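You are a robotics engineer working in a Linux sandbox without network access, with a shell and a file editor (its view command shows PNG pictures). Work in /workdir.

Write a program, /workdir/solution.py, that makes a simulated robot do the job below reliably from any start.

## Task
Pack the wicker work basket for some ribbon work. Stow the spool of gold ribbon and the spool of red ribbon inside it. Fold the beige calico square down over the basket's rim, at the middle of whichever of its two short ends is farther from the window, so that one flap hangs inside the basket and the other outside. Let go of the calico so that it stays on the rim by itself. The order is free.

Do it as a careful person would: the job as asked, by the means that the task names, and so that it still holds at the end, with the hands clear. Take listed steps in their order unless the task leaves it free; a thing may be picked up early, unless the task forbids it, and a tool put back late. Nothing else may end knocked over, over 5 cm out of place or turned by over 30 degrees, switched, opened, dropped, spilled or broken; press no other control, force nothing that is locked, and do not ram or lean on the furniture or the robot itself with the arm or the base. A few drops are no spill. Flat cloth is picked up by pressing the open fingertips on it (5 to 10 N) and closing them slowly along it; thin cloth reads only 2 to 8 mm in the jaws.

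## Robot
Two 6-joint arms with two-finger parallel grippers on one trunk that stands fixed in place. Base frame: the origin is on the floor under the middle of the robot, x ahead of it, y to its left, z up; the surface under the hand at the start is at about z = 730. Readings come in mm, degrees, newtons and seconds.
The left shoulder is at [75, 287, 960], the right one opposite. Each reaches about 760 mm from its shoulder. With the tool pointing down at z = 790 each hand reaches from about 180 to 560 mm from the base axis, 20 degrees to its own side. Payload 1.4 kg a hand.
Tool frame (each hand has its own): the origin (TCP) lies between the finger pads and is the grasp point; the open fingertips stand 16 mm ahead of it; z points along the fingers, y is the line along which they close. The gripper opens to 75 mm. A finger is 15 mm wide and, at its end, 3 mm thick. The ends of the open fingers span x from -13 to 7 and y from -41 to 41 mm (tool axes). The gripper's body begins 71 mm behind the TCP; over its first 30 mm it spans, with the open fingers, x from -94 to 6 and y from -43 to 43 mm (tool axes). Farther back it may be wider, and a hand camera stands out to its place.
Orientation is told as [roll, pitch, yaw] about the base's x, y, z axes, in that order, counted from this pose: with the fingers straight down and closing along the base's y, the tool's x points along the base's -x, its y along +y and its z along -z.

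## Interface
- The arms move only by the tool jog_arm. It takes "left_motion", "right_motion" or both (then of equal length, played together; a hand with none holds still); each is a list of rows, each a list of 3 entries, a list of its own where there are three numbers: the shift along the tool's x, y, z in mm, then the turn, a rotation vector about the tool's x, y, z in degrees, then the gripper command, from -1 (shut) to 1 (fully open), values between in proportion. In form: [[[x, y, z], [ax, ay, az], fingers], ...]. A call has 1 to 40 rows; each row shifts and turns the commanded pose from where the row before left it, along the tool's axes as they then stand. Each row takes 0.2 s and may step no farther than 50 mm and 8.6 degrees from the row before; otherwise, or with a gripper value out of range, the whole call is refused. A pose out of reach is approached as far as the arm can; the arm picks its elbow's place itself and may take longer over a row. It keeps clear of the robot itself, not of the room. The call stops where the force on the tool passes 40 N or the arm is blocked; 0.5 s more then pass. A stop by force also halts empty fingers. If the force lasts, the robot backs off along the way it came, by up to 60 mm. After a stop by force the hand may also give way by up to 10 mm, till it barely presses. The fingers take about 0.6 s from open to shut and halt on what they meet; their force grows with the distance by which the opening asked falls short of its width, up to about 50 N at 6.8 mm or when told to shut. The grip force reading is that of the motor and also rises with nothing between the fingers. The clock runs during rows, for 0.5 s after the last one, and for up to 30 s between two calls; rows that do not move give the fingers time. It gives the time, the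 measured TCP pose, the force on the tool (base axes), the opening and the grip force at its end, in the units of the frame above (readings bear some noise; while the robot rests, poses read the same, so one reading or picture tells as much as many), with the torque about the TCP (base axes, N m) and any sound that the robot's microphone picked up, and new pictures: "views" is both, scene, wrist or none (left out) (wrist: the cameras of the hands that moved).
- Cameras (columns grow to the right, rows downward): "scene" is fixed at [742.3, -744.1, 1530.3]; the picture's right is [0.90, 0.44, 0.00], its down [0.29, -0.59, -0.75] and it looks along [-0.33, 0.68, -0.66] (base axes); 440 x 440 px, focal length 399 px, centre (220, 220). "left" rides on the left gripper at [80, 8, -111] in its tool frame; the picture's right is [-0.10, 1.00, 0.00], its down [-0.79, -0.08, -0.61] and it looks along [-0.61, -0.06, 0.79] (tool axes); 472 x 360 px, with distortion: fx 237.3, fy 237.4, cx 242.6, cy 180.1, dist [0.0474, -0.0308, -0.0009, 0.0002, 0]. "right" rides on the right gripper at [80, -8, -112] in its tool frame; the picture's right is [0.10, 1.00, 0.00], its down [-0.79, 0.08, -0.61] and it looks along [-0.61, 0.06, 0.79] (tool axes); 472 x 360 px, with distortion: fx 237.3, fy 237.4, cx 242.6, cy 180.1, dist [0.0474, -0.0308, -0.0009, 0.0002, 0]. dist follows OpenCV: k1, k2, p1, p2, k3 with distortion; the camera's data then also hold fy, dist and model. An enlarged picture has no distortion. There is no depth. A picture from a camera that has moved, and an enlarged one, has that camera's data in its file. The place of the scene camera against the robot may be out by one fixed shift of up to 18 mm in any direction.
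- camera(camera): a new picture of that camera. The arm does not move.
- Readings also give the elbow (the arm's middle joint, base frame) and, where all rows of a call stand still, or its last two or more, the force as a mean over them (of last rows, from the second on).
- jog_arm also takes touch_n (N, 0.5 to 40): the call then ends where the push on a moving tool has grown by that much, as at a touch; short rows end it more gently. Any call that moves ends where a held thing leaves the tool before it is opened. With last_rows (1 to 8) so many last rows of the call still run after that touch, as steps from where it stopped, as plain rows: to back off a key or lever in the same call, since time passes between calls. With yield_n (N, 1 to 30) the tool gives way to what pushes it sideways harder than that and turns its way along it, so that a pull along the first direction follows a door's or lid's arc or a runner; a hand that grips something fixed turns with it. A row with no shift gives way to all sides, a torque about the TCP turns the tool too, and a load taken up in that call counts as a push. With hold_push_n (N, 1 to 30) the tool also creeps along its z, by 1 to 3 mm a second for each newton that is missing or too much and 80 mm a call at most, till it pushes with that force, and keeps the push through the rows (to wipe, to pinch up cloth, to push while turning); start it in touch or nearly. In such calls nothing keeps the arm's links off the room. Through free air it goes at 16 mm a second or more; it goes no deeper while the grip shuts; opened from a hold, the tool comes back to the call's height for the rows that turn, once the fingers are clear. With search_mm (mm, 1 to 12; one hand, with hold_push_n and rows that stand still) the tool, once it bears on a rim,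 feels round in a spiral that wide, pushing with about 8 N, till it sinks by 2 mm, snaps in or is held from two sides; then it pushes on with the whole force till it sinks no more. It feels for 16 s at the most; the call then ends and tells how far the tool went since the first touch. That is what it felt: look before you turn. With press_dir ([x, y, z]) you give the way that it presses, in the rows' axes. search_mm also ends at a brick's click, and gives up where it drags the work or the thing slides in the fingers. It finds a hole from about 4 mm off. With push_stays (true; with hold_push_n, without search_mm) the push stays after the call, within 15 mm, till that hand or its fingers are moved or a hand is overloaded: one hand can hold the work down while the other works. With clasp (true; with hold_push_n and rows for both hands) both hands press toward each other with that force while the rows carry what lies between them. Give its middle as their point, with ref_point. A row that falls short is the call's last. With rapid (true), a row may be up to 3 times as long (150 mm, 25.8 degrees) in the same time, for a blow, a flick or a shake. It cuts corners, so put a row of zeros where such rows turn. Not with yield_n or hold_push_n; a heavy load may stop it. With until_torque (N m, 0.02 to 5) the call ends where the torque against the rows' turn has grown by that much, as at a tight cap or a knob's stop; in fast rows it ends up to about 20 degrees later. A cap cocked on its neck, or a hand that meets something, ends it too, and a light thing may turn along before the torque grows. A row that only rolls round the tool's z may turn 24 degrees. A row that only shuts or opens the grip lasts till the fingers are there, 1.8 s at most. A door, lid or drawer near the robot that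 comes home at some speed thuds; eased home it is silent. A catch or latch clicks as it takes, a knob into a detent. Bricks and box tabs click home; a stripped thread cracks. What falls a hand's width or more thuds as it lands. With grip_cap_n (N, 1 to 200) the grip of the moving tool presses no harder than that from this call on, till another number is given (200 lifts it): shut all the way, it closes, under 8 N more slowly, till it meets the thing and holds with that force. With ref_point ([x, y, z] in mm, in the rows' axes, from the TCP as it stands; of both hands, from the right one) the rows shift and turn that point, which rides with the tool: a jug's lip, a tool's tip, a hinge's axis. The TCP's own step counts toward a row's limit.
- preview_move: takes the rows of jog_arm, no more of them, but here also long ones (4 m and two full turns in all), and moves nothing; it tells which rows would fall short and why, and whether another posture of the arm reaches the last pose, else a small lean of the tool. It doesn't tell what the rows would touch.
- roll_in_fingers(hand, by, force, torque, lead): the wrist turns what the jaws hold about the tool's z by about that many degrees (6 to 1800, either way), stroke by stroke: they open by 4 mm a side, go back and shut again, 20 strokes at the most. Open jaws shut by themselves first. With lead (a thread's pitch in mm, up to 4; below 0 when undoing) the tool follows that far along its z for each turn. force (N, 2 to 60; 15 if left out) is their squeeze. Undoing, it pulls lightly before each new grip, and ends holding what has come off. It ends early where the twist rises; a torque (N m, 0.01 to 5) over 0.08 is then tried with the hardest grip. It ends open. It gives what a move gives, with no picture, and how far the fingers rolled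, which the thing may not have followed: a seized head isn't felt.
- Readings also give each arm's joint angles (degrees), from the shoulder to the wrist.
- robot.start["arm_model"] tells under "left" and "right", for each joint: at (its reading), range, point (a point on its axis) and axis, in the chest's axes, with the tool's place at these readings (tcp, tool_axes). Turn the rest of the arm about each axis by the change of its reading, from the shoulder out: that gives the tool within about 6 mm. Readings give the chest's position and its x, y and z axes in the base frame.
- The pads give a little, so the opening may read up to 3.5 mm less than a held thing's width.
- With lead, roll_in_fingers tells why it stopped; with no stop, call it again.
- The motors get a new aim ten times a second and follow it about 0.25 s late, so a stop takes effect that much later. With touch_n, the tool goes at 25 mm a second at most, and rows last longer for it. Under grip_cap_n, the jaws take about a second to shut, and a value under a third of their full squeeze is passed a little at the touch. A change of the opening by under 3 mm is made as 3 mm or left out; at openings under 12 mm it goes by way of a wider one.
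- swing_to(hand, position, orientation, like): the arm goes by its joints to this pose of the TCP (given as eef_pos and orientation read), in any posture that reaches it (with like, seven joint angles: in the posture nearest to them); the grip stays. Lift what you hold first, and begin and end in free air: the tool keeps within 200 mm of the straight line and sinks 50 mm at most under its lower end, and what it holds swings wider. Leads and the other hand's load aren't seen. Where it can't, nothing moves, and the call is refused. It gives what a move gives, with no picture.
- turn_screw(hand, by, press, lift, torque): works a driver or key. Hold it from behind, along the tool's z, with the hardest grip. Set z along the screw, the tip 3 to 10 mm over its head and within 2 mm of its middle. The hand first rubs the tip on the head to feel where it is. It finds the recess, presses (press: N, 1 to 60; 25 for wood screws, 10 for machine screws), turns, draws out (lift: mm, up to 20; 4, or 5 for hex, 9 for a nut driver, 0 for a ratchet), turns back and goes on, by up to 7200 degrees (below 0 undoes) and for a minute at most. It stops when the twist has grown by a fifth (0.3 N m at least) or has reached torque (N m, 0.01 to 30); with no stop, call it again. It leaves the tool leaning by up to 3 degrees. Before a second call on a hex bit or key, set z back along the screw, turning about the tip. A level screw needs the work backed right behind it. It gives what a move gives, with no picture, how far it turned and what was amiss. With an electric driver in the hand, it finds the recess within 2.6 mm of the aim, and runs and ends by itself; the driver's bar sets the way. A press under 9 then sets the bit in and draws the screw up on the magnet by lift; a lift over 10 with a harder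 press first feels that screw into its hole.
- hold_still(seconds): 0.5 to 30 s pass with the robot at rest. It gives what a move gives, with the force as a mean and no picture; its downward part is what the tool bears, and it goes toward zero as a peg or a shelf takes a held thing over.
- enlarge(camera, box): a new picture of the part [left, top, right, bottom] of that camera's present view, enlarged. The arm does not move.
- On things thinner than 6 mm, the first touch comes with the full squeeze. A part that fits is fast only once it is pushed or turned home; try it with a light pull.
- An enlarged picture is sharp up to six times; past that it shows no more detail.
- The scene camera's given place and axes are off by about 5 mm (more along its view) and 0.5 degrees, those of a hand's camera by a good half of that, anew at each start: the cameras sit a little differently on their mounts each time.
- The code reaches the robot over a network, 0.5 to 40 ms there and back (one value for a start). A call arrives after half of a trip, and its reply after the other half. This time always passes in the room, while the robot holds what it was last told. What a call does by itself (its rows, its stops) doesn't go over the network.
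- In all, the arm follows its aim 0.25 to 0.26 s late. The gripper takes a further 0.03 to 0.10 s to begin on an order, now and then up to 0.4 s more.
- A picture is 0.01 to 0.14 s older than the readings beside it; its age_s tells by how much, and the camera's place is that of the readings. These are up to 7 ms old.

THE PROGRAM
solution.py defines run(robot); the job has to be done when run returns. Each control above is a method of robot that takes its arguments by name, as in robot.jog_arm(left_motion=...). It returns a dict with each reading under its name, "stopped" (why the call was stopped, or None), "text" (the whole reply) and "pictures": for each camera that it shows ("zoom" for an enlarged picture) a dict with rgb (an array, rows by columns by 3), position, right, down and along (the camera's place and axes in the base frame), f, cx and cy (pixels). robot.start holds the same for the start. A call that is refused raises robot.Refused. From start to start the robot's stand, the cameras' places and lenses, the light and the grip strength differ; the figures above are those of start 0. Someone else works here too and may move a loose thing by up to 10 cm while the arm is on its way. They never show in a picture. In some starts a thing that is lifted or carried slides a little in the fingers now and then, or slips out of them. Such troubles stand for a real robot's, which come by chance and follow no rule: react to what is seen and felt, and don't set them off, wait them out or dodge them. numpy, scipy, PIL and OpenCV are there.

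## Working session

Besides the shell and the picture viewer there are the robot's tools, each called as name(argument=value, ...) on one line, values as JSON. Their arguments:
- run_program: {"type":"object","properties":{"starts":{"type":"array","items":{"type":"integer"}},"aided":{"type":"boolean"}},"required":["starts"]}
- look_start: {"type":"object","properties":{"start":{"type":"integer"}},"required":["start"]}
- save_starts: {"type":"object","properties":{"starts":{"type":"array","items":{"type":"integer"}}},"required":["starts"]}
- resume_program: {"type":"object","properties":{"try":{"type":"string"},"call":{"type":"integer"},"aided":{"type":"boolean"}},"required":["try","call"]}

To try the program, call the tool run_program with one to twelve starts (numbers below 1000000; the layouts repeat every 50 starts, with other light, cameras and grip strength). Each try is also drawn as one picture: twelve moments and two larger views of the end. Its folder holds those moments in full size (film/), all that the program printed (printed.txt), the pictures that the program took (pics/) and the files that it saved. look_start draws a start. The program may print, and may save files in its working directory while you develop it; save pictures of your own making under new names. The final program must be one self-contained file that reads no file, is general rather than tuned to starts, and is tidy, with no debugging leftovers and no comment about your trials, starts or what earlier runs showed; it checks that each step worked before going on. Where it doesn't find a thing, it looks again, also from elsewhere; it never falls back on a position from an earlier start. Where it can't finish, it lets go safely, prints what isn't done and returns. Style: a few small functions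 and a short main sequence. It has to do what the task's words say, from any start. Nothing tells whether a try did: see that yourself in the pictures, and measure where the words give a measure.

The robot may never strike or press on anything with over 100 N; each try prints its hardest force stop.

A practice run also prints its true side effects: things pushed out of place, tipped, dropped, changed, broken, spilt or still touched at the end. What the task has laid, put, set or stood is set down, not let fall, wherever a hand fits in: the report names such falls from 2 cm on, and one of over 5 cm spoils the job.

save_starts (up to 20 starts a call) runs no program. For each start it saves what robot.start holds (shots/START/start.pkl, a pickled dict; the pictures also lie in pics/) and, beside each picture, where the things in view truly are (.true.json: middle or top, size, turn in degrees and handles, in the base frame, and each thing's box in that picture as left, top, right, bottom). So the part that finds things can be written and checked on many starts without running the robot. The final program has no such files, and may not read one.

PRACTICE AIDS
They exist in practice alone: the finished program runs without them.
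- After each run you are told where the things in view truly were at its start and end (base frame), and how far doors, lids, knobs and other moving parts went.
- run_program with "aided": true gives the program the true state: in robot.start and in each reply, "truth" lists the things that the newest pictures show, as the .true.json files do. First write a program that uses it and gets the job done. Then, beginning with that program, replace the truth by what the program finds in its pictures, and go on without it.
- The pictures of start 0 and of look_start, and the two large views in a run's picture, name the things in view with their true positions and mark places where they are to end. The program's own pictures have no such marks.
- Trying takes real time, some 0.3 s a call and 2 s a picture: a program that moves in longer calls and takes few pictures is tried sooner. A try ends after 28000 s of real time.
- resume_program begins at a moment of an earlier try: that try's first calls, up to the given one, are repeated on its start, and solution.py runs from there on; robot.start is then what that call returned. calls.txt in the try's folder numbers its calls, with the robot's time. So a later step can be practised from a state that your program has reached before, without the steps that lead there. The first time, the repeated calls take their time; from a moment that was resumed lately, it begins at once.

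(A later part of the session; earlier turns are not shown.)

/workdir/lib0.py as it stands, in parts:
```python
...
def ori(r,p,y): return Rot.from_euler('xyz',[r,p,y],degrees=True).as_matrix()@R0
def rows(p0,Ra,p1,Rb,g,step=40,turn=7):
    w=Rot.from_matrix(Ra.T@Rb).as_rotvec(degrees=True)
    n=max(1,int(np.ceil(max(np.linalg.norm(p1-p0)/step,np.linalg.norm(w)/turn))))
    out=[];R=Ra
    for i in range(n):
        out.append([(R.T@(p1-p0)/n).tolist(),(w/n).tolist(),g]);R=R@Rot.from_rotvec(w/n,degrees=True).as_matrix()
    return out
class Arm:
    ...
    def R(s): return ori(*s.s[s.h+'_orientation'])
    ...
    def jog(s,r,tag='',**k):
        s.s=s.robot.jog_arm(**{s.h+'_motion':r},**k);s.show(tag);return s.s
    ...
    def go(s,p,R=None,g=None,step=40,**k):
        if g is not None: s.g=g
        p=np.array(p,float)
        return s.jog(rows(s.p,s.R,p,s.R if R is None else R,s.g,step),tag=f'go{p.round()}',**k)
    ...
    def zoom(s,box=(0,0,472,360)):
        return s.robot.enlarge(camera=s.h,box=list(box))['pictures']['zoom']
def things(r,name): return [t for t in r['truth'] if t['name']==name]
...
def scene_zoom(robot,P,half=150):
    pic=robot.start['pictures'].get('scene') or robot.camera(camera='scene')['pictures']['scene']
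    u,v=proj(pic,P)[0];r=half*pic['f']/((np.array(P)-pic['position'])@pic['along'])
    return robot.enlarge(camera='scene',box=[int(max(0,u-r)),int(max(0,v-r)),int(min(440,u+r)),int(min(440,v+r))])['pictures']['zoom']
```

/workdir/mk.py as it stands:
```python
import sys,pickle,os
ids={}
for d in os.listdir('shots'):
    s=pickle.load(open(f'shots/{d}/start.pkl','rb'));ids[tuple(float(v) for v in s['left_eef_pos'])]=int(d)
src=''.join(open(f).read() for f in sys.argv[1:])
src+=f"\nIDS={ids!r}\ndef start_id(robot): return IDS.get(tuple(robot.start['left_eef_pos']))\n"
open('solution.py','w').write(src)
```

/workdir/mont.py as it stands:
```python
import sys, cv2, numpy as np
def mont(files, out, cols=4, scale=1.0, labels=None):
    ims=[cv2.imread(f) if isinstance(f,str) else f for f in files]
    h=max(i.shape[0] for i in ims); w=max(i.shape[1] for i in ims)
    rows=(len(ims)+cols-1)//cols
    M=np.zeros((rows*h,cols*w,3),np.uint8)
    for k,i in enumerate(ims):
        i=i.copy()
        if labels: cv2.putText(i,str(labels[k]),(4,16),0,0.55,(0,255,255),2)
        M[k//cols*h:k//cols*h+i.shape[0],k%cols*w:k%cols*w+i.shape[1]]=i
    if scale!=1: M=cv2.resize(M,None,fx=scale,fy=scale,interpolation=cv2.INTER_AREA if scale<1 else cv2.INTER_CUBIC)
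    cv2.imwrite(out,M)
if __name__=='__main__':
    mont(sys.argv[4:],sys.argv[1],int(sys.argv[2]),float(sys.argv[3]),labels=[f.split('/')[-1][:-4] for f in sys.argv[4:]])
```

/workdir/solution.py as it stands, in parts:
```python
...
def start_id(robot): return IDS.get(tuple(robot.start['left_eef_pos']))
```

run_program(starts=[5,1,2], aided=true)

```text
start 5: the program ran to its end; ended at 23 s after 27 calls; force stops 0; side effects: none; picture: runs/007_start5/film.png
truly, at the start (base frame, mm): ribbon spool middle [556.0, -93.0, 765.0], turned 32.0 degrees; work basket middle [655.0, 160.0, 775.0], turned 0.0 degrees; ribbon spool middle [590.0, 15.0, 765.0], turned -90.0 degrees; calico square middle [360.0, 201.0, 731.0], its own corners [[254.0, 301.0, 731.0], [256.0, 107.0, 732.0], [453.0, 108.0, 733.0], [451.0, 301.0, 732.0]], 100% lying open; woven pouch middle [343.0, -347.0, 747.0]; dotted lining middle [315.0, -478.0, 733.0], its own corners [[217.0, -412.0, 733.0], [318.0, -590.0, 734.0], [403.0, -521.0, 736.0], [323.0, -389.0, 746.0]], 100% lying open; gold strap end middle [320.0, -238.0, 732.0]; gold strap middle [434.0, -252.0, 760.0]; flowered ribbon end middle [501.0, -418.0, 734.0]; woven pouch middle [415.0, -226.0, 748.0]; leather tag middle [555.0, 344.0, 731.0], turned -82.0 degrees; flowered ribbon middle [564.0, -433.0, 734.0]; leather tag middle [607.0, 340.0, 731.0], turned -91.0 degrees; leather tag middle [649.0, 336.0, 731.0], turned -100.0 degrees; crochet hook middle [510.0, -66.0, 732.0], turned -90.0 degrees
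truly, at the end (base frame, mm): ribbon spool middle [556.0, -93.0, 765.0], turned 32.0 degrees; work basket middle [657.0, 161.0, 775.0], turned -1.0 degrees; ribbon spool middle [590.0, 15.0, 765.0], turned -90.0 degrees; calico square middle [360.0, 201.0, 731.0], its own corners [[254.0, 301.0, 731.0], [256.0, 107.0, 732.0], [453.0, 108.0, 733.0], [451.0, 301.0, 732.0]], 100% lying open; woven pouch middle [343.0, -347.0, 747.0]; dotted lining middle [315.0, -478.0, 733.0], its own corners [[217.0, -412.0, 733.0], [318.0, -590.0, 734.0], [403.0, -521.0, 736.0], [323.0, -389.0, 746.0]], 100% lying open; leather tag middle [555.0, 344.0, 731.0], turned -82.0 degrees; crochet hook middle [510.0, -66.0, 732.0], turned -90.0 degrees; gold strap end middle [320.0, -238.0, 732.0]; gold strap middle [434.0, -252.0, 760.0]; leather tag middle [607.0, 340.0, 731.0], turned -91.0 degrees; flowered ribbon end middle [501.0, -418.0, 734.0]; woven pouch middle [415.0, -226.0, 748.0]; gold ribbon middle [477.0, -108.0, 731.0]; leather tag middle [649.0, 336.0, 731.0], turned -100.0 degrees; flowered ribbon middle [564.0, -433.0, 734.0]
32.0], [453.0, 108.0, 733.0], [451.0, 301.0, 732.0]], 'lies_open': 1.0}]
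go[535. 160. 935.] left 14.7 [537.3, 158.2, 944.3] [-0.1, -26.6, 0.3] F [-8.9, 3.4, -4.1] w 0.0 36.7 q [17.8, 37.4, 0.0, 64.2, 52.9, 97.9, 16.2] None
[{'name': 'calico square', 'centre': [360.0, 201.0, 731.0], 'corners': [[453.0, 108.0, 733.0], [451.0, 301.0, 732.0], [254.0, 301.0, 731.0], [256.0, 107.0, 732.0]], 'top_z': 734.0, 'own_corners': [[254.0, 301.0, 731.0], [256.0, 107.0, 732.0], [453.0, 108.0, 733.0], [451.0, 301.0, 732.0]], 'lies_open': 1.0}]
go[575. 160. 880.] left 16.2 [571.4, 159.2, 880.8] [0.2, -24.6, 0.1] F [-7.2, 1.4, -1.8] w 0.0 37.1 q [16.3, 49.5, 0.0, 57.3, 49.5, 96.9, 15.0] None
[{'name': 'calico square', 'centre': [360.0, 201.0, 731.0], 'corners': [[453.0, 108.0, 733.0], [451.0, 301.0, 732.0], [254.0, 301.0, 731.0], [256.0, 107.0, 732.0]], 'top_z': 734.0, 'own_corners': [[254.0, 301.0, 731.0], [256.0, 107.0, 732.0], [453.0, 108.0, 733.0], [451.0, 301.0, 732.0]], 'lies_open': 1.0}]
go[570. 160. 800.] left 18.1 [573.8, 158.7, 801.5] [-0.2, -25.4, -0.2] F [5.6, -1.9, -0.1] w 0.0 37.2 q [16.3, 53.4, 0.0, 68.7, 33.2, 96.7, 14.6] None
[{'name': 'calico square', 'centre': [360.0, 201.0, 731.0], 'corners': [[453.0, 108.0, 733.0], [451.0, 301.0, 732.0], [254.0, 301.0, 731.0], [256.0, 107.0, 732.0]], 'top_z': 734.0, 'own_corners': [[254.0, 301.0, 731.0], [256.0, 107.0, 732.0], [453.0, 108.0, 733.0], [451.0, 301.0, 732.0]], 'lies_open': 1.0}]
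 left 19.7 [573.2, 158.9, 800.5] [-0.1, -25.3, -0.1] F [-0.9, -0.9, 0.9] w 29.8 0.1 q [16.3, 53.5, 0.0, 68.8, 33.2, 96.7, 14.6] None
[{'name': 'calico square', 'centre': [360.0, 201.0, 731.0], 'corners': [[453.0, 108.0, 733.0], [451.0, 301.0, 732.0], [254.0, 301.0, 731.0], [256.0, 107.0, 732.0]], 'top_z': 734.0, 'own_corners': [[254.0, 301.0, 731.0], [256.0, 107.0, 732.0], [453.0, 108.0, 733.0], [451.0, 301.0, 732.0]], 'lies_open': 1.0}]
go[585. 160. 900.] left 21.6 [586.1, 161.3, 900.1] [-0.4, -25.6, 0.2] F [-12.1, 4.0, -3.5] w 29.8 0.0 q [15.6, 52.7, 0.0, 47.3, 55.1, 96.4, 14.3] None
go[405. 160. 960.] left 23.2 [406.8, 163.6, 953.0] [0.6, -8.5, -0.2] F [6.2, -0.4, 0.4] w 74.6 0.1 q [20.7, 24.3, 0.0, 80.3, 67.7, 93.6, 20.3] None
[{'name': 'calico square', 'centre': [360.0, 201.0, 731.0], 'corners': [[453.0, 108.0, 733.0], [451.0, 301.0, 732.0], [254.0, 301.0, 731.0], [256.0, 107.0, 732.0]], 'top_z': 734.0, 'own_corners': [[254.0, 301.0, 731.0], [256.0, 107.0, 732.0], [453.0, 108.0, 733.0], [451.0, 301.0, 732.0]], 'lies_open': 1.0}]

start 1: the program ran to its end; ended at 39 s after 27 calls; force stops 0; side effects: none; picture: runs/007_start1/film.png
truly, at the start (base frame, mm): ribbon spool middle [556.0, -143.0, 765.0], turned 32.0 degrees; work basket middle [655.0, 110.0, 775.0], turned 0.0 degrees; ribbon spool middle [590.0, -35.0, 765.0], turned -90.0 degrees; calico square middle [360.0, 151.0, 731.0], its own corners [[254.0, 251.0, 731.0], [256.0, 57.0, 732.0], [453.0, 58.0, 733.0], [451.0, 251.0, 732.0]], 100% lying open; woven pouch middle [343.0, -397.0, 747.0]; dotted lining middle [315.0, -528.0, 733.0], its own corners [[217.0, -462.0, 733.0], [318.0, -640.0, 734.0], [403.0, -571.0, 736.0], [323.0, -439.0, 746.0]], 100% lying open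; gold strap end middle [320.0, -288.0, 732.0]; gold strap middle [434.0, -302.0, 760.0]; woven pouch middle [415.0, -276.0, 748.0]; flowered ribbon end middle [501.0, -468.0, 734.0]; flowered ribbon middle [564.0, -483.0, 734.0]; leather tag middle [555.0, 294.0, 731.0], turned -82.0 degrees; leather tag middle [607.0, 290.0, 731.0], turned -91.0 degrees; gold ribbon middle [477.0, -158.0, 731.0]; crochet hook middle [510.0, -116.0, 732.0], turned -90.0 degrees
truly, at the end (base frame, mm): ribbon spool middle [556.0, -143.0, 765.0], turned 32.0 degrees; work basket middle [655.0, 110.0, 775.0], turned 0.0 degrees; ribbon spool middle [590.0, -35.0, 765.0], turned -90.0 degrees; calico square middle [529.0, 103.0, 785.0], its own corners [[511.0, 161.0, 758.0], [505.0, 22.0, 766.0], [537.0, 32.0, 770.0], [570.0, 167.0, 738.0]], 32% lying open; woven pouch middle [343.0, -397.0, 747.0]; dotted lining middle [315.0, -528.0, 733.0], its own corners [[217.0, -462.0, 733.0], [318.0, -640.0, 734.0], [403.0, -571.0, 736.0], [323.0, -439.0, 746.0]], 100% lying open; gold strap end middle [320.0, -288.0, 732.0]; leather tag middle [555.0, 294.0, 731.0], turned -82.0 degrees; gold strap middle [434.0, -302.0, 760.0]; crochet hook middle [510.0, -116.0, 732.0], turned -90.0 degrees; woven pouch middle [415.0, -276.0, 748.0]; leather tag middle [607.0, 290.0, 731.0], turned -91.0 degrees; flowered ribbon end middle [501.0, -468.0, 734.0]; gold ribbon middle [477.0, -158.0, 731.0]; leather tag middle [649.0, 286.0, 731.0], turned -100.0 degrees; flowered ribbon middle [564.0, -483.0, 734.0]
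 61.0, 761.0], [455.0, 58.0, 881.0], [452.0, 181.0, 877.0]], 'lies_open': 0.18}]
go[535. 110. 935.] left 28.8 [535.7, 108.6, 948.7] [26.5, -0.5, -89.7] F [-8.9, 5.8, -2.9] w 2.3 7.5 q [30.3, 38.2, 0.0, 66.0, 52.3, 102.7, -62.0] None
[{'name': 'calico square', 'centre': [514.0, 105.0, 868.0], 'corners': [[551.0, 72.0, 919.0], [547.0, 184.0, 885.0], [450.0, 128.0, 809.0], [507.0, 20.0, 845.0]], 'top_z': 945.0, 'own_corners': [[471.0, 148.0, 769.0], [501.0, 30.0, 775.0], [528.0, 50.0, 882.0], [547.0, 184.0, 885.0]], 'lies_open': 0.26}]
go[575. 110. 880.] left 30.5 [572.6, 111.5, 879.4] [24.7, 0.2, -89.7] F [-7.6, 3.0, 0.3] w 2.3 7.8 q [27.8, 50.2, 0.0, 60.4, 47.4, 101.6, -64.2] None
[{'name': 'calico square', 'centre': [534.0, 105.0, 821.0], 'corners': [[581.0, 67.0, 846.0], [583.0, 185.0, 814.0], [471.0, 141.0, 771.0], [500.0, 16.0, 767.0]], 'top_z': 875.0, 'own_corners': [[514.0, 168.0, 754.0], [500.0, 16.0, 767.0], [558.0, 43.0, 821.0], [583.0, 185.0, 814.0]], 'lies_open': 0.37}]
go[570. 110. 800.] left 32.2 [576.1, 107.8, 805.0] [25.5, -0.1, -89.9] F [0.8, -0.2, 2.4] w 2.3 8.3 q [28.0, 55.5, 0.0, 68.2, 33.4, 101.6, -64.3] None
[{'name': 'calico square', 'centre': [533.0, 103.0, 793.0], 'corners': [[587.0, 75.0, 777.0], [575.0, 173.0, 749.0], [469.0, 143.0, 785.0], [509.0, 17.0, 815.0]], 'top_z': 824.0, 'own_corners': [[511.0, 161.0, 758.0], [503.0, 21.0, 767.0], [548.0, 34.0, 786.0], [576.0, 162.0, 738.0]], 'lies_open': 0.36}]
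 left 33.8 [574.2, 108.7, 799.1] [25.2, -0.3, -90.2] F [-2.8, 1.5, 0.6] w 30.0 0.1 q [27.9, 55.5, 0.0, 69.5, 32.2, 101.2, -64.5] None
[{'name': 'calico square', 'centre': [529.0, 103.0, 785.0], 'corners': [[580.0, 81.0, 760.0], [566.0, 178.0, 751.0], [470.0, 144.0, 786.0], [510.0, 17.0, 814.0]], 'top_z': 825.0, 'own_corners': [[511.0, 161.0, 758.0], [505.0, 22.0, 766.0], [540.0, 32.0, 773.0], [570.0, 167.0, 738.0]], 'lies_open': 0.32}]
go[585. 110. 900.] left 35.7 [582.9, 110.1, 891.0] [24.4, 0.3, -90.0] F [-8.5, 3.6, -2.7] w 30.0 0.1 q [27.3, 53.3, 0.0, 52.0, 52.9, 101.2, -64.9] None
go[405. 110. 960.] left 38.9 [407.0, 110.1, 961.6] [0.1, -10.0, -0.5] F [-1.5, 1.8, -1.4] w 74.5 0.0 q [27.8, 28.4, 0.0, 72.3, 70.5, 94.7, 26.9] None
[{'name': 'calico square', 'centre': [529.0, 103.0, 785.0], 'corners': [[547.0, 22.0, 801.0], [567.0, 178.0, 751.0], [470.0, 144.0, 786.0], [510.0, 17.0, 814.0]], 'top_z': 825.0, 'own_corners': [[511.0, 161.0, 758.0], [505.0, 22.0, 766.0], [537.0, 32.0, 770.0], [570.0, 167.0, 738.0]], 'lies_open': 0.32}]

start 2: the program ran to its end; ended at 36 s after 27 calls; force stops 0; side effects: none; picture: runs/007_start2/film.png
truly, at the start (base frame, mm): ribbon spool middle [556.0, -193.0, 765.0], turned 32.0 degrees; work basket middle [655.0, 60.0, 775.0], turned 0.0 degrees; ribbon spool middle [590.0, -85.0, 765.0], turned -90.0 degrees; calico square middle [360.0, 101.0, 731.0], its own corners [[254.0, 201.0, 731.0], [256.0, 7.0, 732.0], [453.0, 8.0, 733.0], [451.0, 201.0, 732.0]], 100% lying open; woven pouch middle [343.0, -447.0, 747.0]; dotted lining middle [315.0, -578.0, 733.0], its own corners [[217.0, -512.0, 733.0], [318.0, -690.0, 734.0], [403.0, -621.0, 736.0], [323.0, -489.0, 746.0]], 100% lying open; gold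 strap end middle [320.0, -338.0, 732.0]; gold strap middle [434.0, -352.0, 760.0]; woven pouch middle [415.0, -326.0, 748.0]; flowered ribbon end middle [501.0, -518.0, 734.0]; flowered ribbon middle [564.0, -533.0, 734.0]; leather tag middle [555.0, 244.0, 731.0], turned -82.0 degrees; gold ribbon middle [477.0, -208.0, 731.0]; crochet hook middle [510.0, -166.0, 732.0], turned -90.0 degrees
truly, at the end (base frame, mm): ribbon spool middle [556.0, -193.0, 765.0], turned 32.0 degrees; work basket middle [655.0, 60.0, 775.0], turned 0.0 degrees; ribbon spool middle [590.0, -85.0, 765.0], turned -90.0 degrees; calico square middle [566.0, 64.0, 762.0], its own corners [[557.0, 119.0, 741.0], [550.0, 16.0, 740.0], [577.0, 38.0, 738.0], [606.0, 81.0, 741.0]], 26% lying open; woven pouch middle [343.0, -447.0, 747.0]; dotted lining middle [315.0, -578.0, 733.0], its own corners [[217.0, -512.0, 733.0], [318.0, -690.0, 734.0], [403.0, -621.0, 736.0], [323.0, -489.0, 746.0]], 100% lying open; gold strap end middle [320.0, -338.0, 732.0]; leather tag middle [555.0, 244.0, 731.0], turned -82.0 degrees; gold strap middle [434.0, -352.0, 760.0]; crochet hook middle [510.0, -166.0, 732.0], turned -90.0 degrees; woven pouch middle [415.0, -326.0, 748.0]; leather tag middle [607.0, 240.0, 731.0], turned -91.0 degrees; gold ribbon middle [477.0, -208.0, 731.0]; flowered ribbon end middle [501.0, -518.0, 734.0]; leather tag middle [649.0, 236.0, 731.0], turned -100.0 degrees; weaving comb middle [626.0, -198.0, 732.0], turned -90.0 degrees
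s': [[409.0, 70.0, 829.0], [431.0, 11.0, 847.0], [480.0, 22.0, 876.0], [507.0, 60.0, 863.0]], 'lies_open': 0.21}]
go[535.  60. 935.] left 28.1 [535.6, 59.2, 942.9] [0.1, -26.1, 0.2] F [-6.1, 3.3, -1.4] w 6.4 8.2 q [28.6, 52.2, 0.0, 38.4, 66.2, 102.3, 26.3] None
[{'name': 'calico square', 'centre': [539.0, 49.0, 898.0], 'corners': [[571.0, -7.0, 916.0], [583.0, 95.0, 882.0], [467.0, 60.0, 869.0], [488.0, -1.0, 890.0]], 'top_z': 966.0, 'own_corners': [[488.0, 69.0, 817.0], [508.0, 16.0, 832.0], [554.0, 25.0, 863.0], [586.0, 60.0, 851.0]], 'lies_open': 0.21}]
go[575.  60. 880.] left 29.7 [575.9, 58.8, 884.9] [-0.2, -25.8, -0.2] F [-3.6, 1.8, 1.5] w 6.4 8.2 q [26.5, 70.5, 0.0, 16.3, 69.7, 100.9, 23.9] None
[{'name': 'calico square', 'centre': [584.0, 48.0, 842.0], 'corners': [[621.0, -6.0, 858.0], [622.0, 97.0, 825.0], [517.0, 66.0, 806.0], [533.0, -3.0, 835.0]], 'top_z': 909.0, 'own_corners': [[533.0, 75.0, 761.0], [561.0, 5.0, 779.0], [598.0, 26.0, 805.0], [626.0, 63.0, 793.0]], 'lies_open': 0.22}]
go[570.  60. 800.] left 31.4 [560.0, 65.8, 788.1] [1.3, -22.6, -0.6] F [-12.0, 6.2, 0.6] w 6.4 8.1 q [26.5, 64.9, 0.0, 48.9, 46.2, 100.8, 24.2] None
[{'name': 'calico square', 'centre': [563.0, 65.0, 760.0], 'corners': [[623.0, 96.0, 741.0], [537.0, 129.0, 748.0], [526.0, 13.0, 743.0], [599.0, 26.0, 742.0]], 'top_z': 807.0, 'own_corners': [[558.0, 118.0, 742.0], [550.0, 16.0, 739.0], [574.0, 39.0, 738.0], [607.0, 80.0, 740.0]], 'lies_open': 0.25}]
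 left 33.0 [565.3, 62.5, 792.6] [0.5, -23.8, -0.4] F [-2.1, 1.3, 1.1] w 30.2 0.2 q [26.5, 64.8, 0.0, 48.3, 45.5, 100.7, 24.2] None
[{'name': 'calico square', 'centre': [566.0, 64.0, 762.0], 'corners': [[625.0, 95.0, 739.0], [536.0, 128.0, 749.0], [526.0, 13.0, 743.0], [600.0, 25.0, 741.0]], 'top_z': 810.0, 'own_corners': [[557.0, 119.0, 741.0], [550.0, 16.0, 740.0], [577.0, 38.0, 739.0], [606.0, 81.0, 741.0]], 'lies_open': 0.26}]
go[585.  60. 900.] left 34.7 [573.8, 62.6, 857.4] [0.8, -23.3, -0.2] F [2.1, -2.1, 0.3] w 30.2 0.1 q [26.1, 72.9, 0.0, 17.2, 69.0, 100.7, 24.1] None
go[405.  60. 960.] left 36.4 [409.9, 59.6, 961.9] [-1.0, -12.3, -0.3] F [-0.9, 2.2, -1.3] w 75.0 0.1 q [33.6, 33.2, 0.0, 64.7, 71.3, 95.9, 32.6] None
[{'name': 'calico square', 'centre': [566.0, 64.0, 762.0], 'corners': [[625.0, 95.0, 739.0], [536.0, 128.0, 749.0], [526.0, 13.0, 743.0], [600.0, 25.0, 741.0]], 'top_z': 810.0, 'own_corners': [[557.0, 119.0, 741.0], [550.0, 16.0, 740.0], [577.0, 38.0, 738.0], [606.0, 81.0, 741.0]], 'lies_open': 0.26}]
```

```bash
cd /workdir; ls runs
```

```text
002_start1
005_start0
006_start5
007_start1
007_start2
007_start5
```

```bash
cd /workdir; grep -v '^\[' runs/007_start5/printed.txt | head -6 | cut -c1-200; grep -v '^\[' runs/007_start1/printed.txt | head -6| cut -c1-200;  python3 mont.py view/a.png 5 0.8 runs/007_start1/pics/*zoom.png runs/007_start5/pics/*zoom.png; python3 mont.py view/b.png 5 0.8 runs/007_start2/pics/*zoom.png
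```

```text
go[440. 201. 876.] left 1.6 [437.8, 201.5, 878.3] [0.2, -0.3, 0.0] F [-6.8, 2.3, -0.8] w 75.0 0.1 q [13.2, 38.6, 0.0, 76.0, 65.1, 90.2, 13.3] None
go[440. 201. 776.] left 2.7 [445.1, 198.7, 782.8] [-0.2, -0.8, 0.1] F [-0.1, 0.4, 4.9] w 74.9 0.0 q [13.3, 47.1, 0.0, 84.0, 48.1, 89.9, 13.3] None
go[440. 201. 776.] left 3.4 [444.5, 198.3, 781.5] [-0.8, -0.9, 0.0] F [4.3, 0.1, 6.3] w 74.9 0.1 q [13.1, 46.9, 0.0, 84.7, 47.3, 89.4, 13.2] None
touch left 4.4 [443.3, 197.8, 782.5] [-1.3, -0.6, 0.0] F [0.5, -0.7, -0.4] w 75.0 0.0 q [13.0, 46.8, 0.0, 84.7, 47.6, 88.9, 13.0] stopped in row 2 (left hand): the force on the tool changed by as much
pinch left 8.9 [445.6, 194.6, 778.1] [-1.9, -1.2, -0.2] F [-0.7, 0.5, 9.0] w 0.0 37.4 q [13.2, 47.3, 0.0, 84.9, 46.3, 88.4, 13.0] None
go[446. 195. 838.] left 10.3 [442.3, 195.8, 810.3] [-1.2, -0.1, -0.2] F [0.1, 0.7, -2.8] w 0.0 37.1 q [13.3, 44.4, 0.0, 82.2, 53.0, 88.8, 13.1] None
go[418. 151. 876.] left 3.1 [414.9, 150.7, 879.3] [0.0, 0.0, -89.6] F [-3.1, 1.8, 0.6] w 74.9 0.1 q [28.5, 32.1, 0.0, 86.4, 61.5, 90.0, -61.1] None
go[418. 151. 776.] left 4.2 [422.0, 149.9, 781.0] [0.8, -0.5, -90.0] F [-0.3, -0.9, 1.5] w 74.9 0.1 q [28.2, 41.5, 0.0, 95.0, 42.7, 90.0, -61.8] None
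go[418. 151. 776.] left 5.0 [417.9, 151.2, 774.1] [-0.3, 0.1, -90.4] F [-5.5, 2.3, 2.5] w 74.9 0.1 q [28.3, 42.4, 0.0, 95.2, 42.6, 90.0, -62.0] None
touch left 6.9 [419.2, 150.4, 749.4] [-0.1, 0.1, -90.4] F [2.7, -1.9, 0.7] w 74.9 0.0 q [28.4, 45.8, 0.0, 95.8, 38.6, 90.1, -62.0] stopped in row 7 (left hand): the force on the tool changed by as muc
pinch left 22.6 [430.1, 149.9, 745.9] [2.3, 0.6, -90.2] F [-2.9, 1.3, 11.2] w 2.3 7.9 q [28.3, 46.6, 0.0, 95.3, 36.3, 91.6, -61.9] None
go[430. 150. 806.] left 23.9 [414.1, 155.4, 775.9] [-1.4, 1.2, -90.2] F [-1.0, 0.9, -3.1] w 2.3 8.1 q [28.2, 42.5, 0.0, 94.9, 44.4, 90.4, -61.9] None
```

View /workdir/view/a.png

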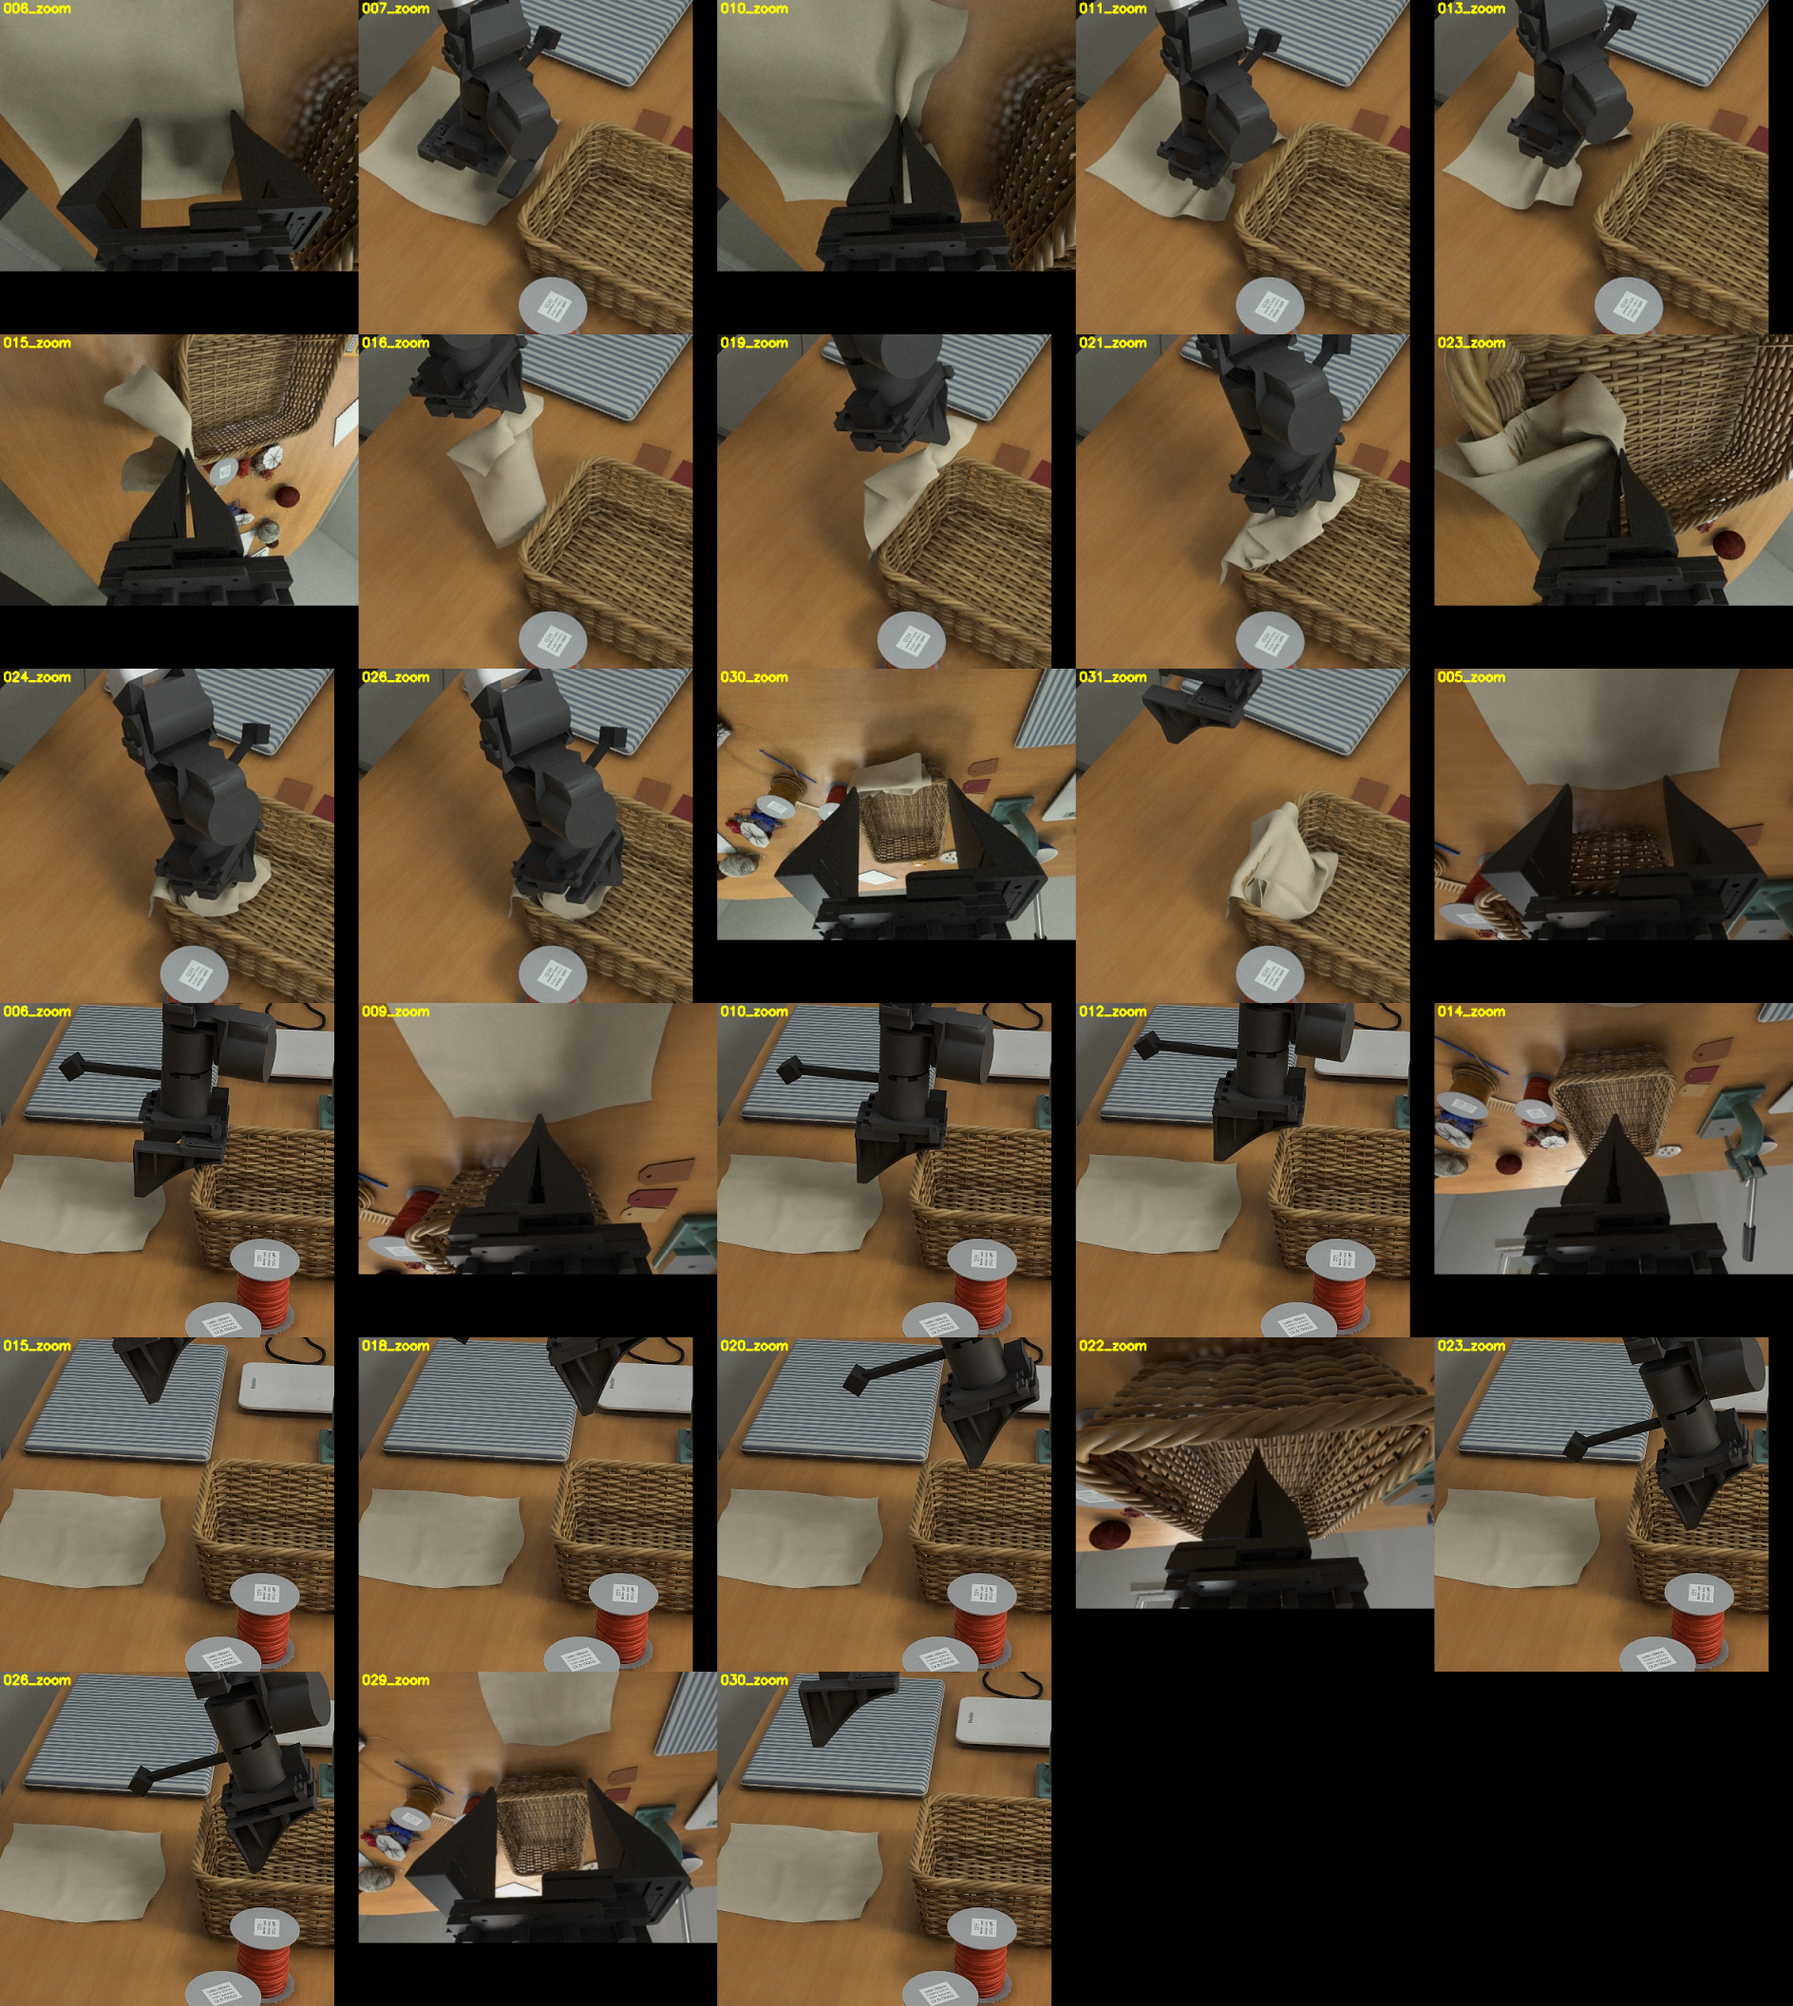

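```bash
cd /workdir; cat >> lib0.py <<'E'
import builtins
def print(*a):
    with open('log.txt','a') as f: builtins.print(*a,file=f)
def path(s,pts,step=15,turn=5,**k):
    r=[];p,R=s.p,s.R
    for q,Q in pts:
        q=np.array(q,float);r+=rows(p,R,q,Q,s.g,step,turn);p,R=q,Q
    for i in range(0,len(r),40): s.jog(r[i:i+40],tag=f'path{p.round()}',**k)
E
cat > e3.py <<'E'
def lean(t,yaw,dirn=0): 
    a=np.radians(dirn);return Rot.from_rotvec(np.array([np.sin(a),-np.cos(a),0])*t,degrees=True).as_matrix()@ori(0,0,yaw)
def probe(robot,L,b):
    Q=ori(0,-55,0)
    cam=Q@[80,8,-111]
    p=np.array([b[0]-143,b[1],820+50])-cam
    L.go(p+[-60,0,40],Q,g=-1);L.go(p,Q);L.go(p,Q)
    L.jog(rows(L.p,L.R,L.p+[0,0,-70],L.R,-1,4),touch_n=8,tag='camtouch');print('cam at',L.p+L.R@[80,8,-111])
    scene_zoom(robot,(b+[-120,0,50]),130);L.zoom()
    L.go(p+[0,0,30],Q)
    Q=ori(0,-30,0)
    for d in ([-60,0],[-143,0]):
        p=np.array([b[0]+d[0],b[1]+d[1],870]);L.go(p,Q);L.go(p,Q)
        if d[0]==-60:
            Q2=lean(25,-90);L.go(p,Q2);L.go(p+[0,0,-80],Q2)
            L.jog(rows(L.p,L.R,L.p+[0,0,-60],L.R,-1,4),touch_n=8,tag='floor');print('tip at',L.p+L.R@[0,0,16]);scene_zoom(robot,(b+[-100,0,20]),130)
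            L.go(p,Q2)
        else:
            L.jog(rows(L.p,L.R,L.p+[0,0,-60],L.R,-1,4),touch_n=8,tag='rim');print('tip at',L.p+L.R@[0,0,16]);scene_zoom(robot,(b+[-120,0,50]),130)
            L.go(p,Q)
    p=np.array([b[0]-220,b[1]-110,790]);L.go(p+[0,0,80],Q);L.go(p,Q)
    L.jog(rows(L.p,L.R,L.p+[0,0,-60],L.R,-1,4),touch_n=8,tag='table');print('tip at',L.p+L.R@[0,0,16]);L.go(p+[0,0,80],Q)
def run(robot):
    s=robot.start;sid=start_id(robot)
    b=np.array(things(s,'work basket')[0]['centre']);c=np.array(things(s,'calico square')[0]['centre'])
    L=Arm(robot,'left')
    if sid==10: return probe(robot,L,b)
    op,inset,rad={5:(30,22,85),7:(45,28,85),16:(22,14,90)}[sid]
    def snap(z=True):
        if z: scene_zoom(robot,(b+[-170,10,30]),170)
        t=things(L.s,'calico square')[0];o=np.array([b[0]-150,b[1],0])
        print('   cloth',t['centre']-o,(t['own_corners']-o).tolist(),t['lies_open'],t['top_z'])
    p=c+[103-inset,0,0];p[2]=730+16+30
    Q=ori(0,0,-90);g0=op/37.5-1
    L.go(p+[0,0,100],Q,g=g0);L.go(p,Q);L.go(p,Q)
    L.jog([[[0,0,5],[0,0,0],g0]]*10,touch_n=5,tag='touch')
    L.zoom()
    L.jog([[[0,0,0],[0,0,0],g0]]*3+[[[0,0,0],[0,0,0],g] for g in np.linspace(g0,-1,6)[1:]]+[[[0,0,0],[0,0,0],-1]]*2,hold_push_n=7,tag='pinch');L.g=-1
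    L.zoom();snap(0)
    rim=np.array([b[0]-143,b[1],816.])
    def at(tip,t): 
        Q=lean(t,-90);return np.array(tip)-Q[:,2]*10,Q
    path(L,[at(L.p+[-10,0,60],0),at(rim+[-45,0,rad+20],15)]);L.zoom();snap()
    path(L,[at(rim+[0,0,rad],25)]);snap()
    path(L,[at(rim+rad*np.array([np.sin(a),0,np.cos(a)]),25) for a in np.radians([20,40,60])]);snap()
    path(L,[at(rim+r*np.array([np.sin(a),0,np.cos(a)]),25) for a,r in zip(np.radians([80,100,120]),(rad-2,rad-5,rad-8))]);L.zoom();snap()
    L.jog([[[0,0,0],[0,0,0],g] for g in (-.7,-.4,-.4)]);L.g=-.4;snap(0)
    path(L,[at(rim+[75,0,10],25),at(rim+[40,0,110],25)],step=30);L.go([b[0]-290,b[1],900],ori(0,0,0),g=1);L.zoom([100,30,380,250]);snap()
    scene_zoom(robot,(b+[-140,0,10]),120)
E
python3 mk.py lib0.py e3.py
```

```text
(no output)
```

run_program(starts=[10,5,7,16], aided=true)

```text
start 10: the program ran to its end; ended at 27 s after 23 calls; force stops 5, the hardest at 40 N; side effects: none; picture: runs/008_start10/film.png
truly, at the start (base frame, mm): ribbon spool middle [606.0, -143.0, 765.0], turned 32.0 degrees; work basket middle [705.0, 110.0, 775.0], turned 0.0 degrees; ribbon spool middle [640.0, -35.0, 765.0], turned -90.0 degrees; calico square middle [410.0, 151.0, 731.0], its own corners [[304.0, 251.0, 731.0], [306.0, 57.0, 732.0], [503.0, 58.0, 733.0], [501.0, 251.0, 732.0]], 100% lying open; woven pouch middle [393.0, -397.0, 747.0]; dotted lining middle [365.0, -528.0, 733.0], its own corners [[267.0, -462.0, 733.0], [368.0, -640.0, 734.0], [453.0, -571.0, 736.0], [373.0, -439.0, 746.0]], 100% lying open; gold strap end middle [370.0, -288.0, 732.0]; gold strap middle [484.0, -302.0, 760.0]; woven pouch middle [465.0, -276.0, 748.0]; flowered ribbon end middle [551.0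, -468.0, 734.0]; leather tag middle [605.0, 294.0, 731.0], turned -82.0 degrees; flowered ribbon middle [614.0, -483.0, 734.0]
truly, at the end (base frame, mm): ribbon spool middle [606.0, -143.0, 765.0], turned 32.0 degrees; work basket middle [669.0, 115.0, 775.0], turned 1.0 degrees; ribbon spool middle [640.0, -35.0, 765.0], turned -90.0 degrees; calico square middle [410.0, 151.0, 731.0], its own corners [[304.0, 251.0, 731.0], [306.0, 57.0, 732.0], [503.0, 58.0, 733.0], [501.0, 251.0, 732.0]], 100% lying open; crochet hook middle [560.0, -116.0, 732.0], turned -90.0 degrees; gold ribbon middle [527.0, -158.0, 731.0]; weaving comb middle [676.0, -148.0, 732.0], turned -90.0 degrees; woven pouch middle [393.0, -397.0, 747.0]; rust-red yarn hank middle [745.0, -100.0, 739.0]; dotted lining middle [365.0, -528.0, 733.0], its own corners [[267.0, -462.0, 733.0], [368.0, -640.0, 734.0], [453.0, -571.0, 736.0], [373.0, -439.0, 746.0]], 100% lying open; mustard-yellow yarn hank middle [770.0, -52.0, 737.0], turned -90.0 degrees; woven pouch middle [465.0, -276.0, 748.0]; leather tag middle [605.0, 294.0, 731.0], turned -82.0 degrees; rainbow yarn hank middle [657.0, -233.0, 737.0], turned -90.0 degrees; flecked grey yarn hank middle [790.0, -70.0, 743.0], turned -90.0 degrees; gold strap middle [484.0, -302.0, 760.0]

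start 5: the program ran to its end; ended at 31 s after 23 calls; force stops 0; side effects: none; picture: runs/008_start5/film.png
truly, at the start (base frame, mm): ribbon spool middle [556.0, -93.0, 765.0], turned 32.0 degrees; work basket middle [655.0, 160.0, 775.0], turned 0.0 degrees; ribbon spool middle [590.0, 15.0, 765.0], turned -90.0 degrees; calico square middle [360.0, 201.0, 731.0], its own corners [[254.0, 301.0, 731.0], [256.0, 107.0, 732.0], [453.0, 108.0, 733.0], [451.0, 301.0, 732.0]], 100% lying open; woven pouch middle [343.0, -347.0, 747.0]; dotted lining middle [315.0, -478.0, 733.0], its own corners [[217.0, -412.0, 733.0], [318.0, -590.0, 734.0], [403.0, -521.0, 736.0], [323.0, -389.0, 746.0]], 100% lying open; gold strap end middle [320.0, -238.0, 732.0]; gold strap middle [434.0, -252.0, 760.0]; flowered ribbon end middle [501.0, -418.0, 734.0]; woven pouch middle [415.0, -226.0, 748.0]; leather tag middle [555.0, 344.0, 731.0], turned -82.0 degrees; flowered ribbon middle [564.0, -433.0, 734.0]; leather tag middle [607.0, 340.0, 731.0], turned -91.0 degrees; leather tag middle [649.0, 336.0, 731.0], turned -100.0 degrees; crochet hook middle [510.0, -66.0, 732.0], turned -90.0 degrees
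truly, at the end (base frame, mm): ribbon spool middle [556.0, -93.0, 765.0], turned 32.0 degrees; work basket middle [654.0, 159.0, 775.0], turned 0.0 degrees; ribbon spool middle [590.0, 15.0, 765.0], turned -90.0 degrees; calico square middle [360.0, 201.0, 731.0], its own corners [[254.0, 301.0, 731.0], [256.0, 107.0, 732.0], [454.0, 109.0, 733.0], [450.0, 301.0, 732.0]], 100% lying open; woven pouch middle [343.0, -347.0, 747.0]; dotted lining middle [315.0, -478.0, 733.0], its own corners [[217.0, -412.0, 733.0], [318.0, -590.0, 734.0], [403.0, -521.0, 736.0], [323.0, -389.0, 746.0]], 100% lying open; leather tag middle [555.0, 344.0, 731.0], turned -82.0 degrees; crochet hook middle [510.0, -66.0, 732.0], turned -90.0 degrees; gold strap end middle [320.0, -238.0, 732.0]; gold ribbon middle [477.0, -108.0, 731.0]; gold strap middle [434.0, -252.0, 760.0]; leather tag middle [607.0, 340.0, 731.0], turned -91.0 degrees; flowered ribbon end middle [501.0, -418.0, 734.0]; woven pouch middle [415.0, -226.0, 748.0]; leather tag middle [649.0, 336.0, 731.0], turned -100.0 degrees; flowered ribbon middle [564.0, -433.0, 734.0]

start 7: the program ran to its end; ended at 26 s after 23 calls; force stops 0; side effects: none; picture: runs/008_start7/film.png
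truly, at the start (base frame, mm): ribbon spool middle [556.0, -143.0, 765.0], turned 32.0 degrees; work basket middle [655.0, 110.0, 775.0], turned 0.0 degrees; ribbon spool middle [590.0, -35.0, 765.0], turned -90.0 degrees; calico square middle [360.0, 151.0, 731.0], its own corners [[254.0, 251.0, 731.0], [256.0, 57.0, 732.0], [453.0, 58.0, 733.0], [451.0, 251.0, 732.0]], 100% lying open; woven pouch middle [343.0, -397.0, 747.0]; dotted lining middle [315.0, -528.0, 733.0], its own corners [[217.0, -462.0, 733.0], [318.0, -640.0, 734.0], [403.0, -571.0, 736.0], [323.0, -439.0, 746.0]], 100% lying open; gold strap end middle [320.0, -288.0, 732.0]; gold strap middle [434.0, -302.0, 760.0]; woven pouch middle [415.0, -276.0, 748.0]; flowered ribbon end middle [501.0, -468.0, 734.0]; flowered ribbon middle [564.0, -483.0, 734.0]; leather tag middle [607.0, 290.0, 731.0], turned -91.0 degrees; crochet hook middle [510.0, -116.0, 732.0], turned -90.0 degrees; gold ribbon middle [477.0, -158.0, 731.0]
truly, at the end (base frame, mm): ribbon spool middle [556.0, -143.0, 765.0], turned 32.0 degrees; work basket middle [655.0, 110.0, 775.0], turned 0.0 degrees; ribbon spool middle [590.0, -35.0, 765.0], turned -90.0 degrees; calico square middle [521.0, 121.0, 784.0], its own corners [[499.0, 195.0, 742.0], [495.0, 54.0, 734.0], [525.0, 85.0, 749.0], [526.0, 111.0, 745.0]], 30% lying open; woven pouch middle [343.0, -397.0, 747.0]; dotted lining middle [315.0, -528.0, 733.0], its own corners [[217.0, -462.0, 733.0], [318.0, -640.0, 734.0], [403.0, -571.0, 736.0], [323.0, -439.0, 746.0]], 100% lying open; leather tag middle [555.0, 294.0, 731.0], turned -82.0 degrees; crochet hook middle [510.0, -116.0, 732.0], turned -90.0 degrees; gold strap end middle [320.0, -288.0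, 732.0]; gold strap middle [434.0, -302.0, 760.0]; leather tag middle [607.0, 290.0, 731.0], turned -91.0 degrees; gold ribbon middle [477.0, -158.0, 731.0]; woven pouch middle [415.0, -276.0, 748.0]; flowered ribbon end middle [501.0, -468.0, 734.0]; leather tag middle [649.0, 286.0, 731.0], turned -100.0 degrees; flowered ribbon middle [564.0, -483.0, 734.0]

start 16: the program ran to its end; ended at 26 s after 23 calls; force stops 0; side effects: none; picture: runs/008_start16/film.png
truly, at the start (base frame, mm): ribbon spool middle [606.0, -143.0, 765.0], turned 32.0 degrees; work basket middle [705.0, 110.0, 775.0], turned 0.0 degrees; ribbon spool middle [640.0, -35.0, 765.0], turned -90.0 degrees; calico square middle [410.0, 151.0, 731.0], its own corners [[304.0, 251.0, 731.0], [306.0, 57.0, 732.0], [503.0, 58.0, 733.0], [501.0, 251.0, 732.0]], 100% lying open; woven pouch middle [393.0, -397.0, 747.0]; dotted lining middle [365.0, -528.0, 733.0], its own corners [[267.0, -462.0, 733.0], [368.0, -640.0, 734.0], [453.0, -571.0, 736.0], [373.0, -439.0, 746.0]], 100% lying open; gold strap end middle [370.0, -288.0, 732.0]; gold strap middle [484.0, -302.0, 760.0]; woven pouch middle [465.0, -276.0, 748.0]; flowered ribbon end middle [551.0, -468.0, 734.0]; leather tag middle [605.0, 294.0, 731.0], turned -82.0 degrees; flowered ribbon middle [614.0, -483.0, 734.0]
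truly, at the end (base frame, mm): ribbon spool middle [606.0, -143.0, 765.0], turned 32.0 degrees; work basket middle [798.0, 112.0, 775.0], turned 0.0 degrees; ribbon spool middle [640.0, -35.0, 765.0], turned -90.0 degrees; calico square middle [410.0, 151.0, 731.0], its own corners [[304.0, 251.0, 731.0], [306.0, 57.0, 732.0], [503.0, 59.0, 733.0], [500.0, 251.0, 732.0]], 100% lying open; woven pouch middle [393.0, -397.0, 747.0]; dotted lining middle [365.0, -528.0, 733.0], its own corners [[267.0, -462.0, 733.0], [368.0, -640.0, 734.0], [453.0, -571.0, 736.0], [373.0, -439.0, 746.0]], 100% lying open; leather tag middle [605.0, 294.0, 731.0], turned -82.0 degrees; crochet hook middle [560.0, -116.0, 732.0], turned -90.0 degrees; gold strap end middle [370.0, -288.0, 732.0]; gold ribbon middle [527.0, -158.0, 731.0]; leather tag middle [657.0, 290.0, 731.0], turned -91.0 degrees; gold strap middle [484.0, -302.0, 760.0]; woven pouch middle [465.0, -276.0, 748.0]; leather tag middle [699.0, 286.0, 731.0], turned -100.0 degrees; flowered ribbon end middle [551.0, -468.0, 734.0]; weaving comb middle [676.0, -148.0, 732.0], turned -90.0 degrees
```

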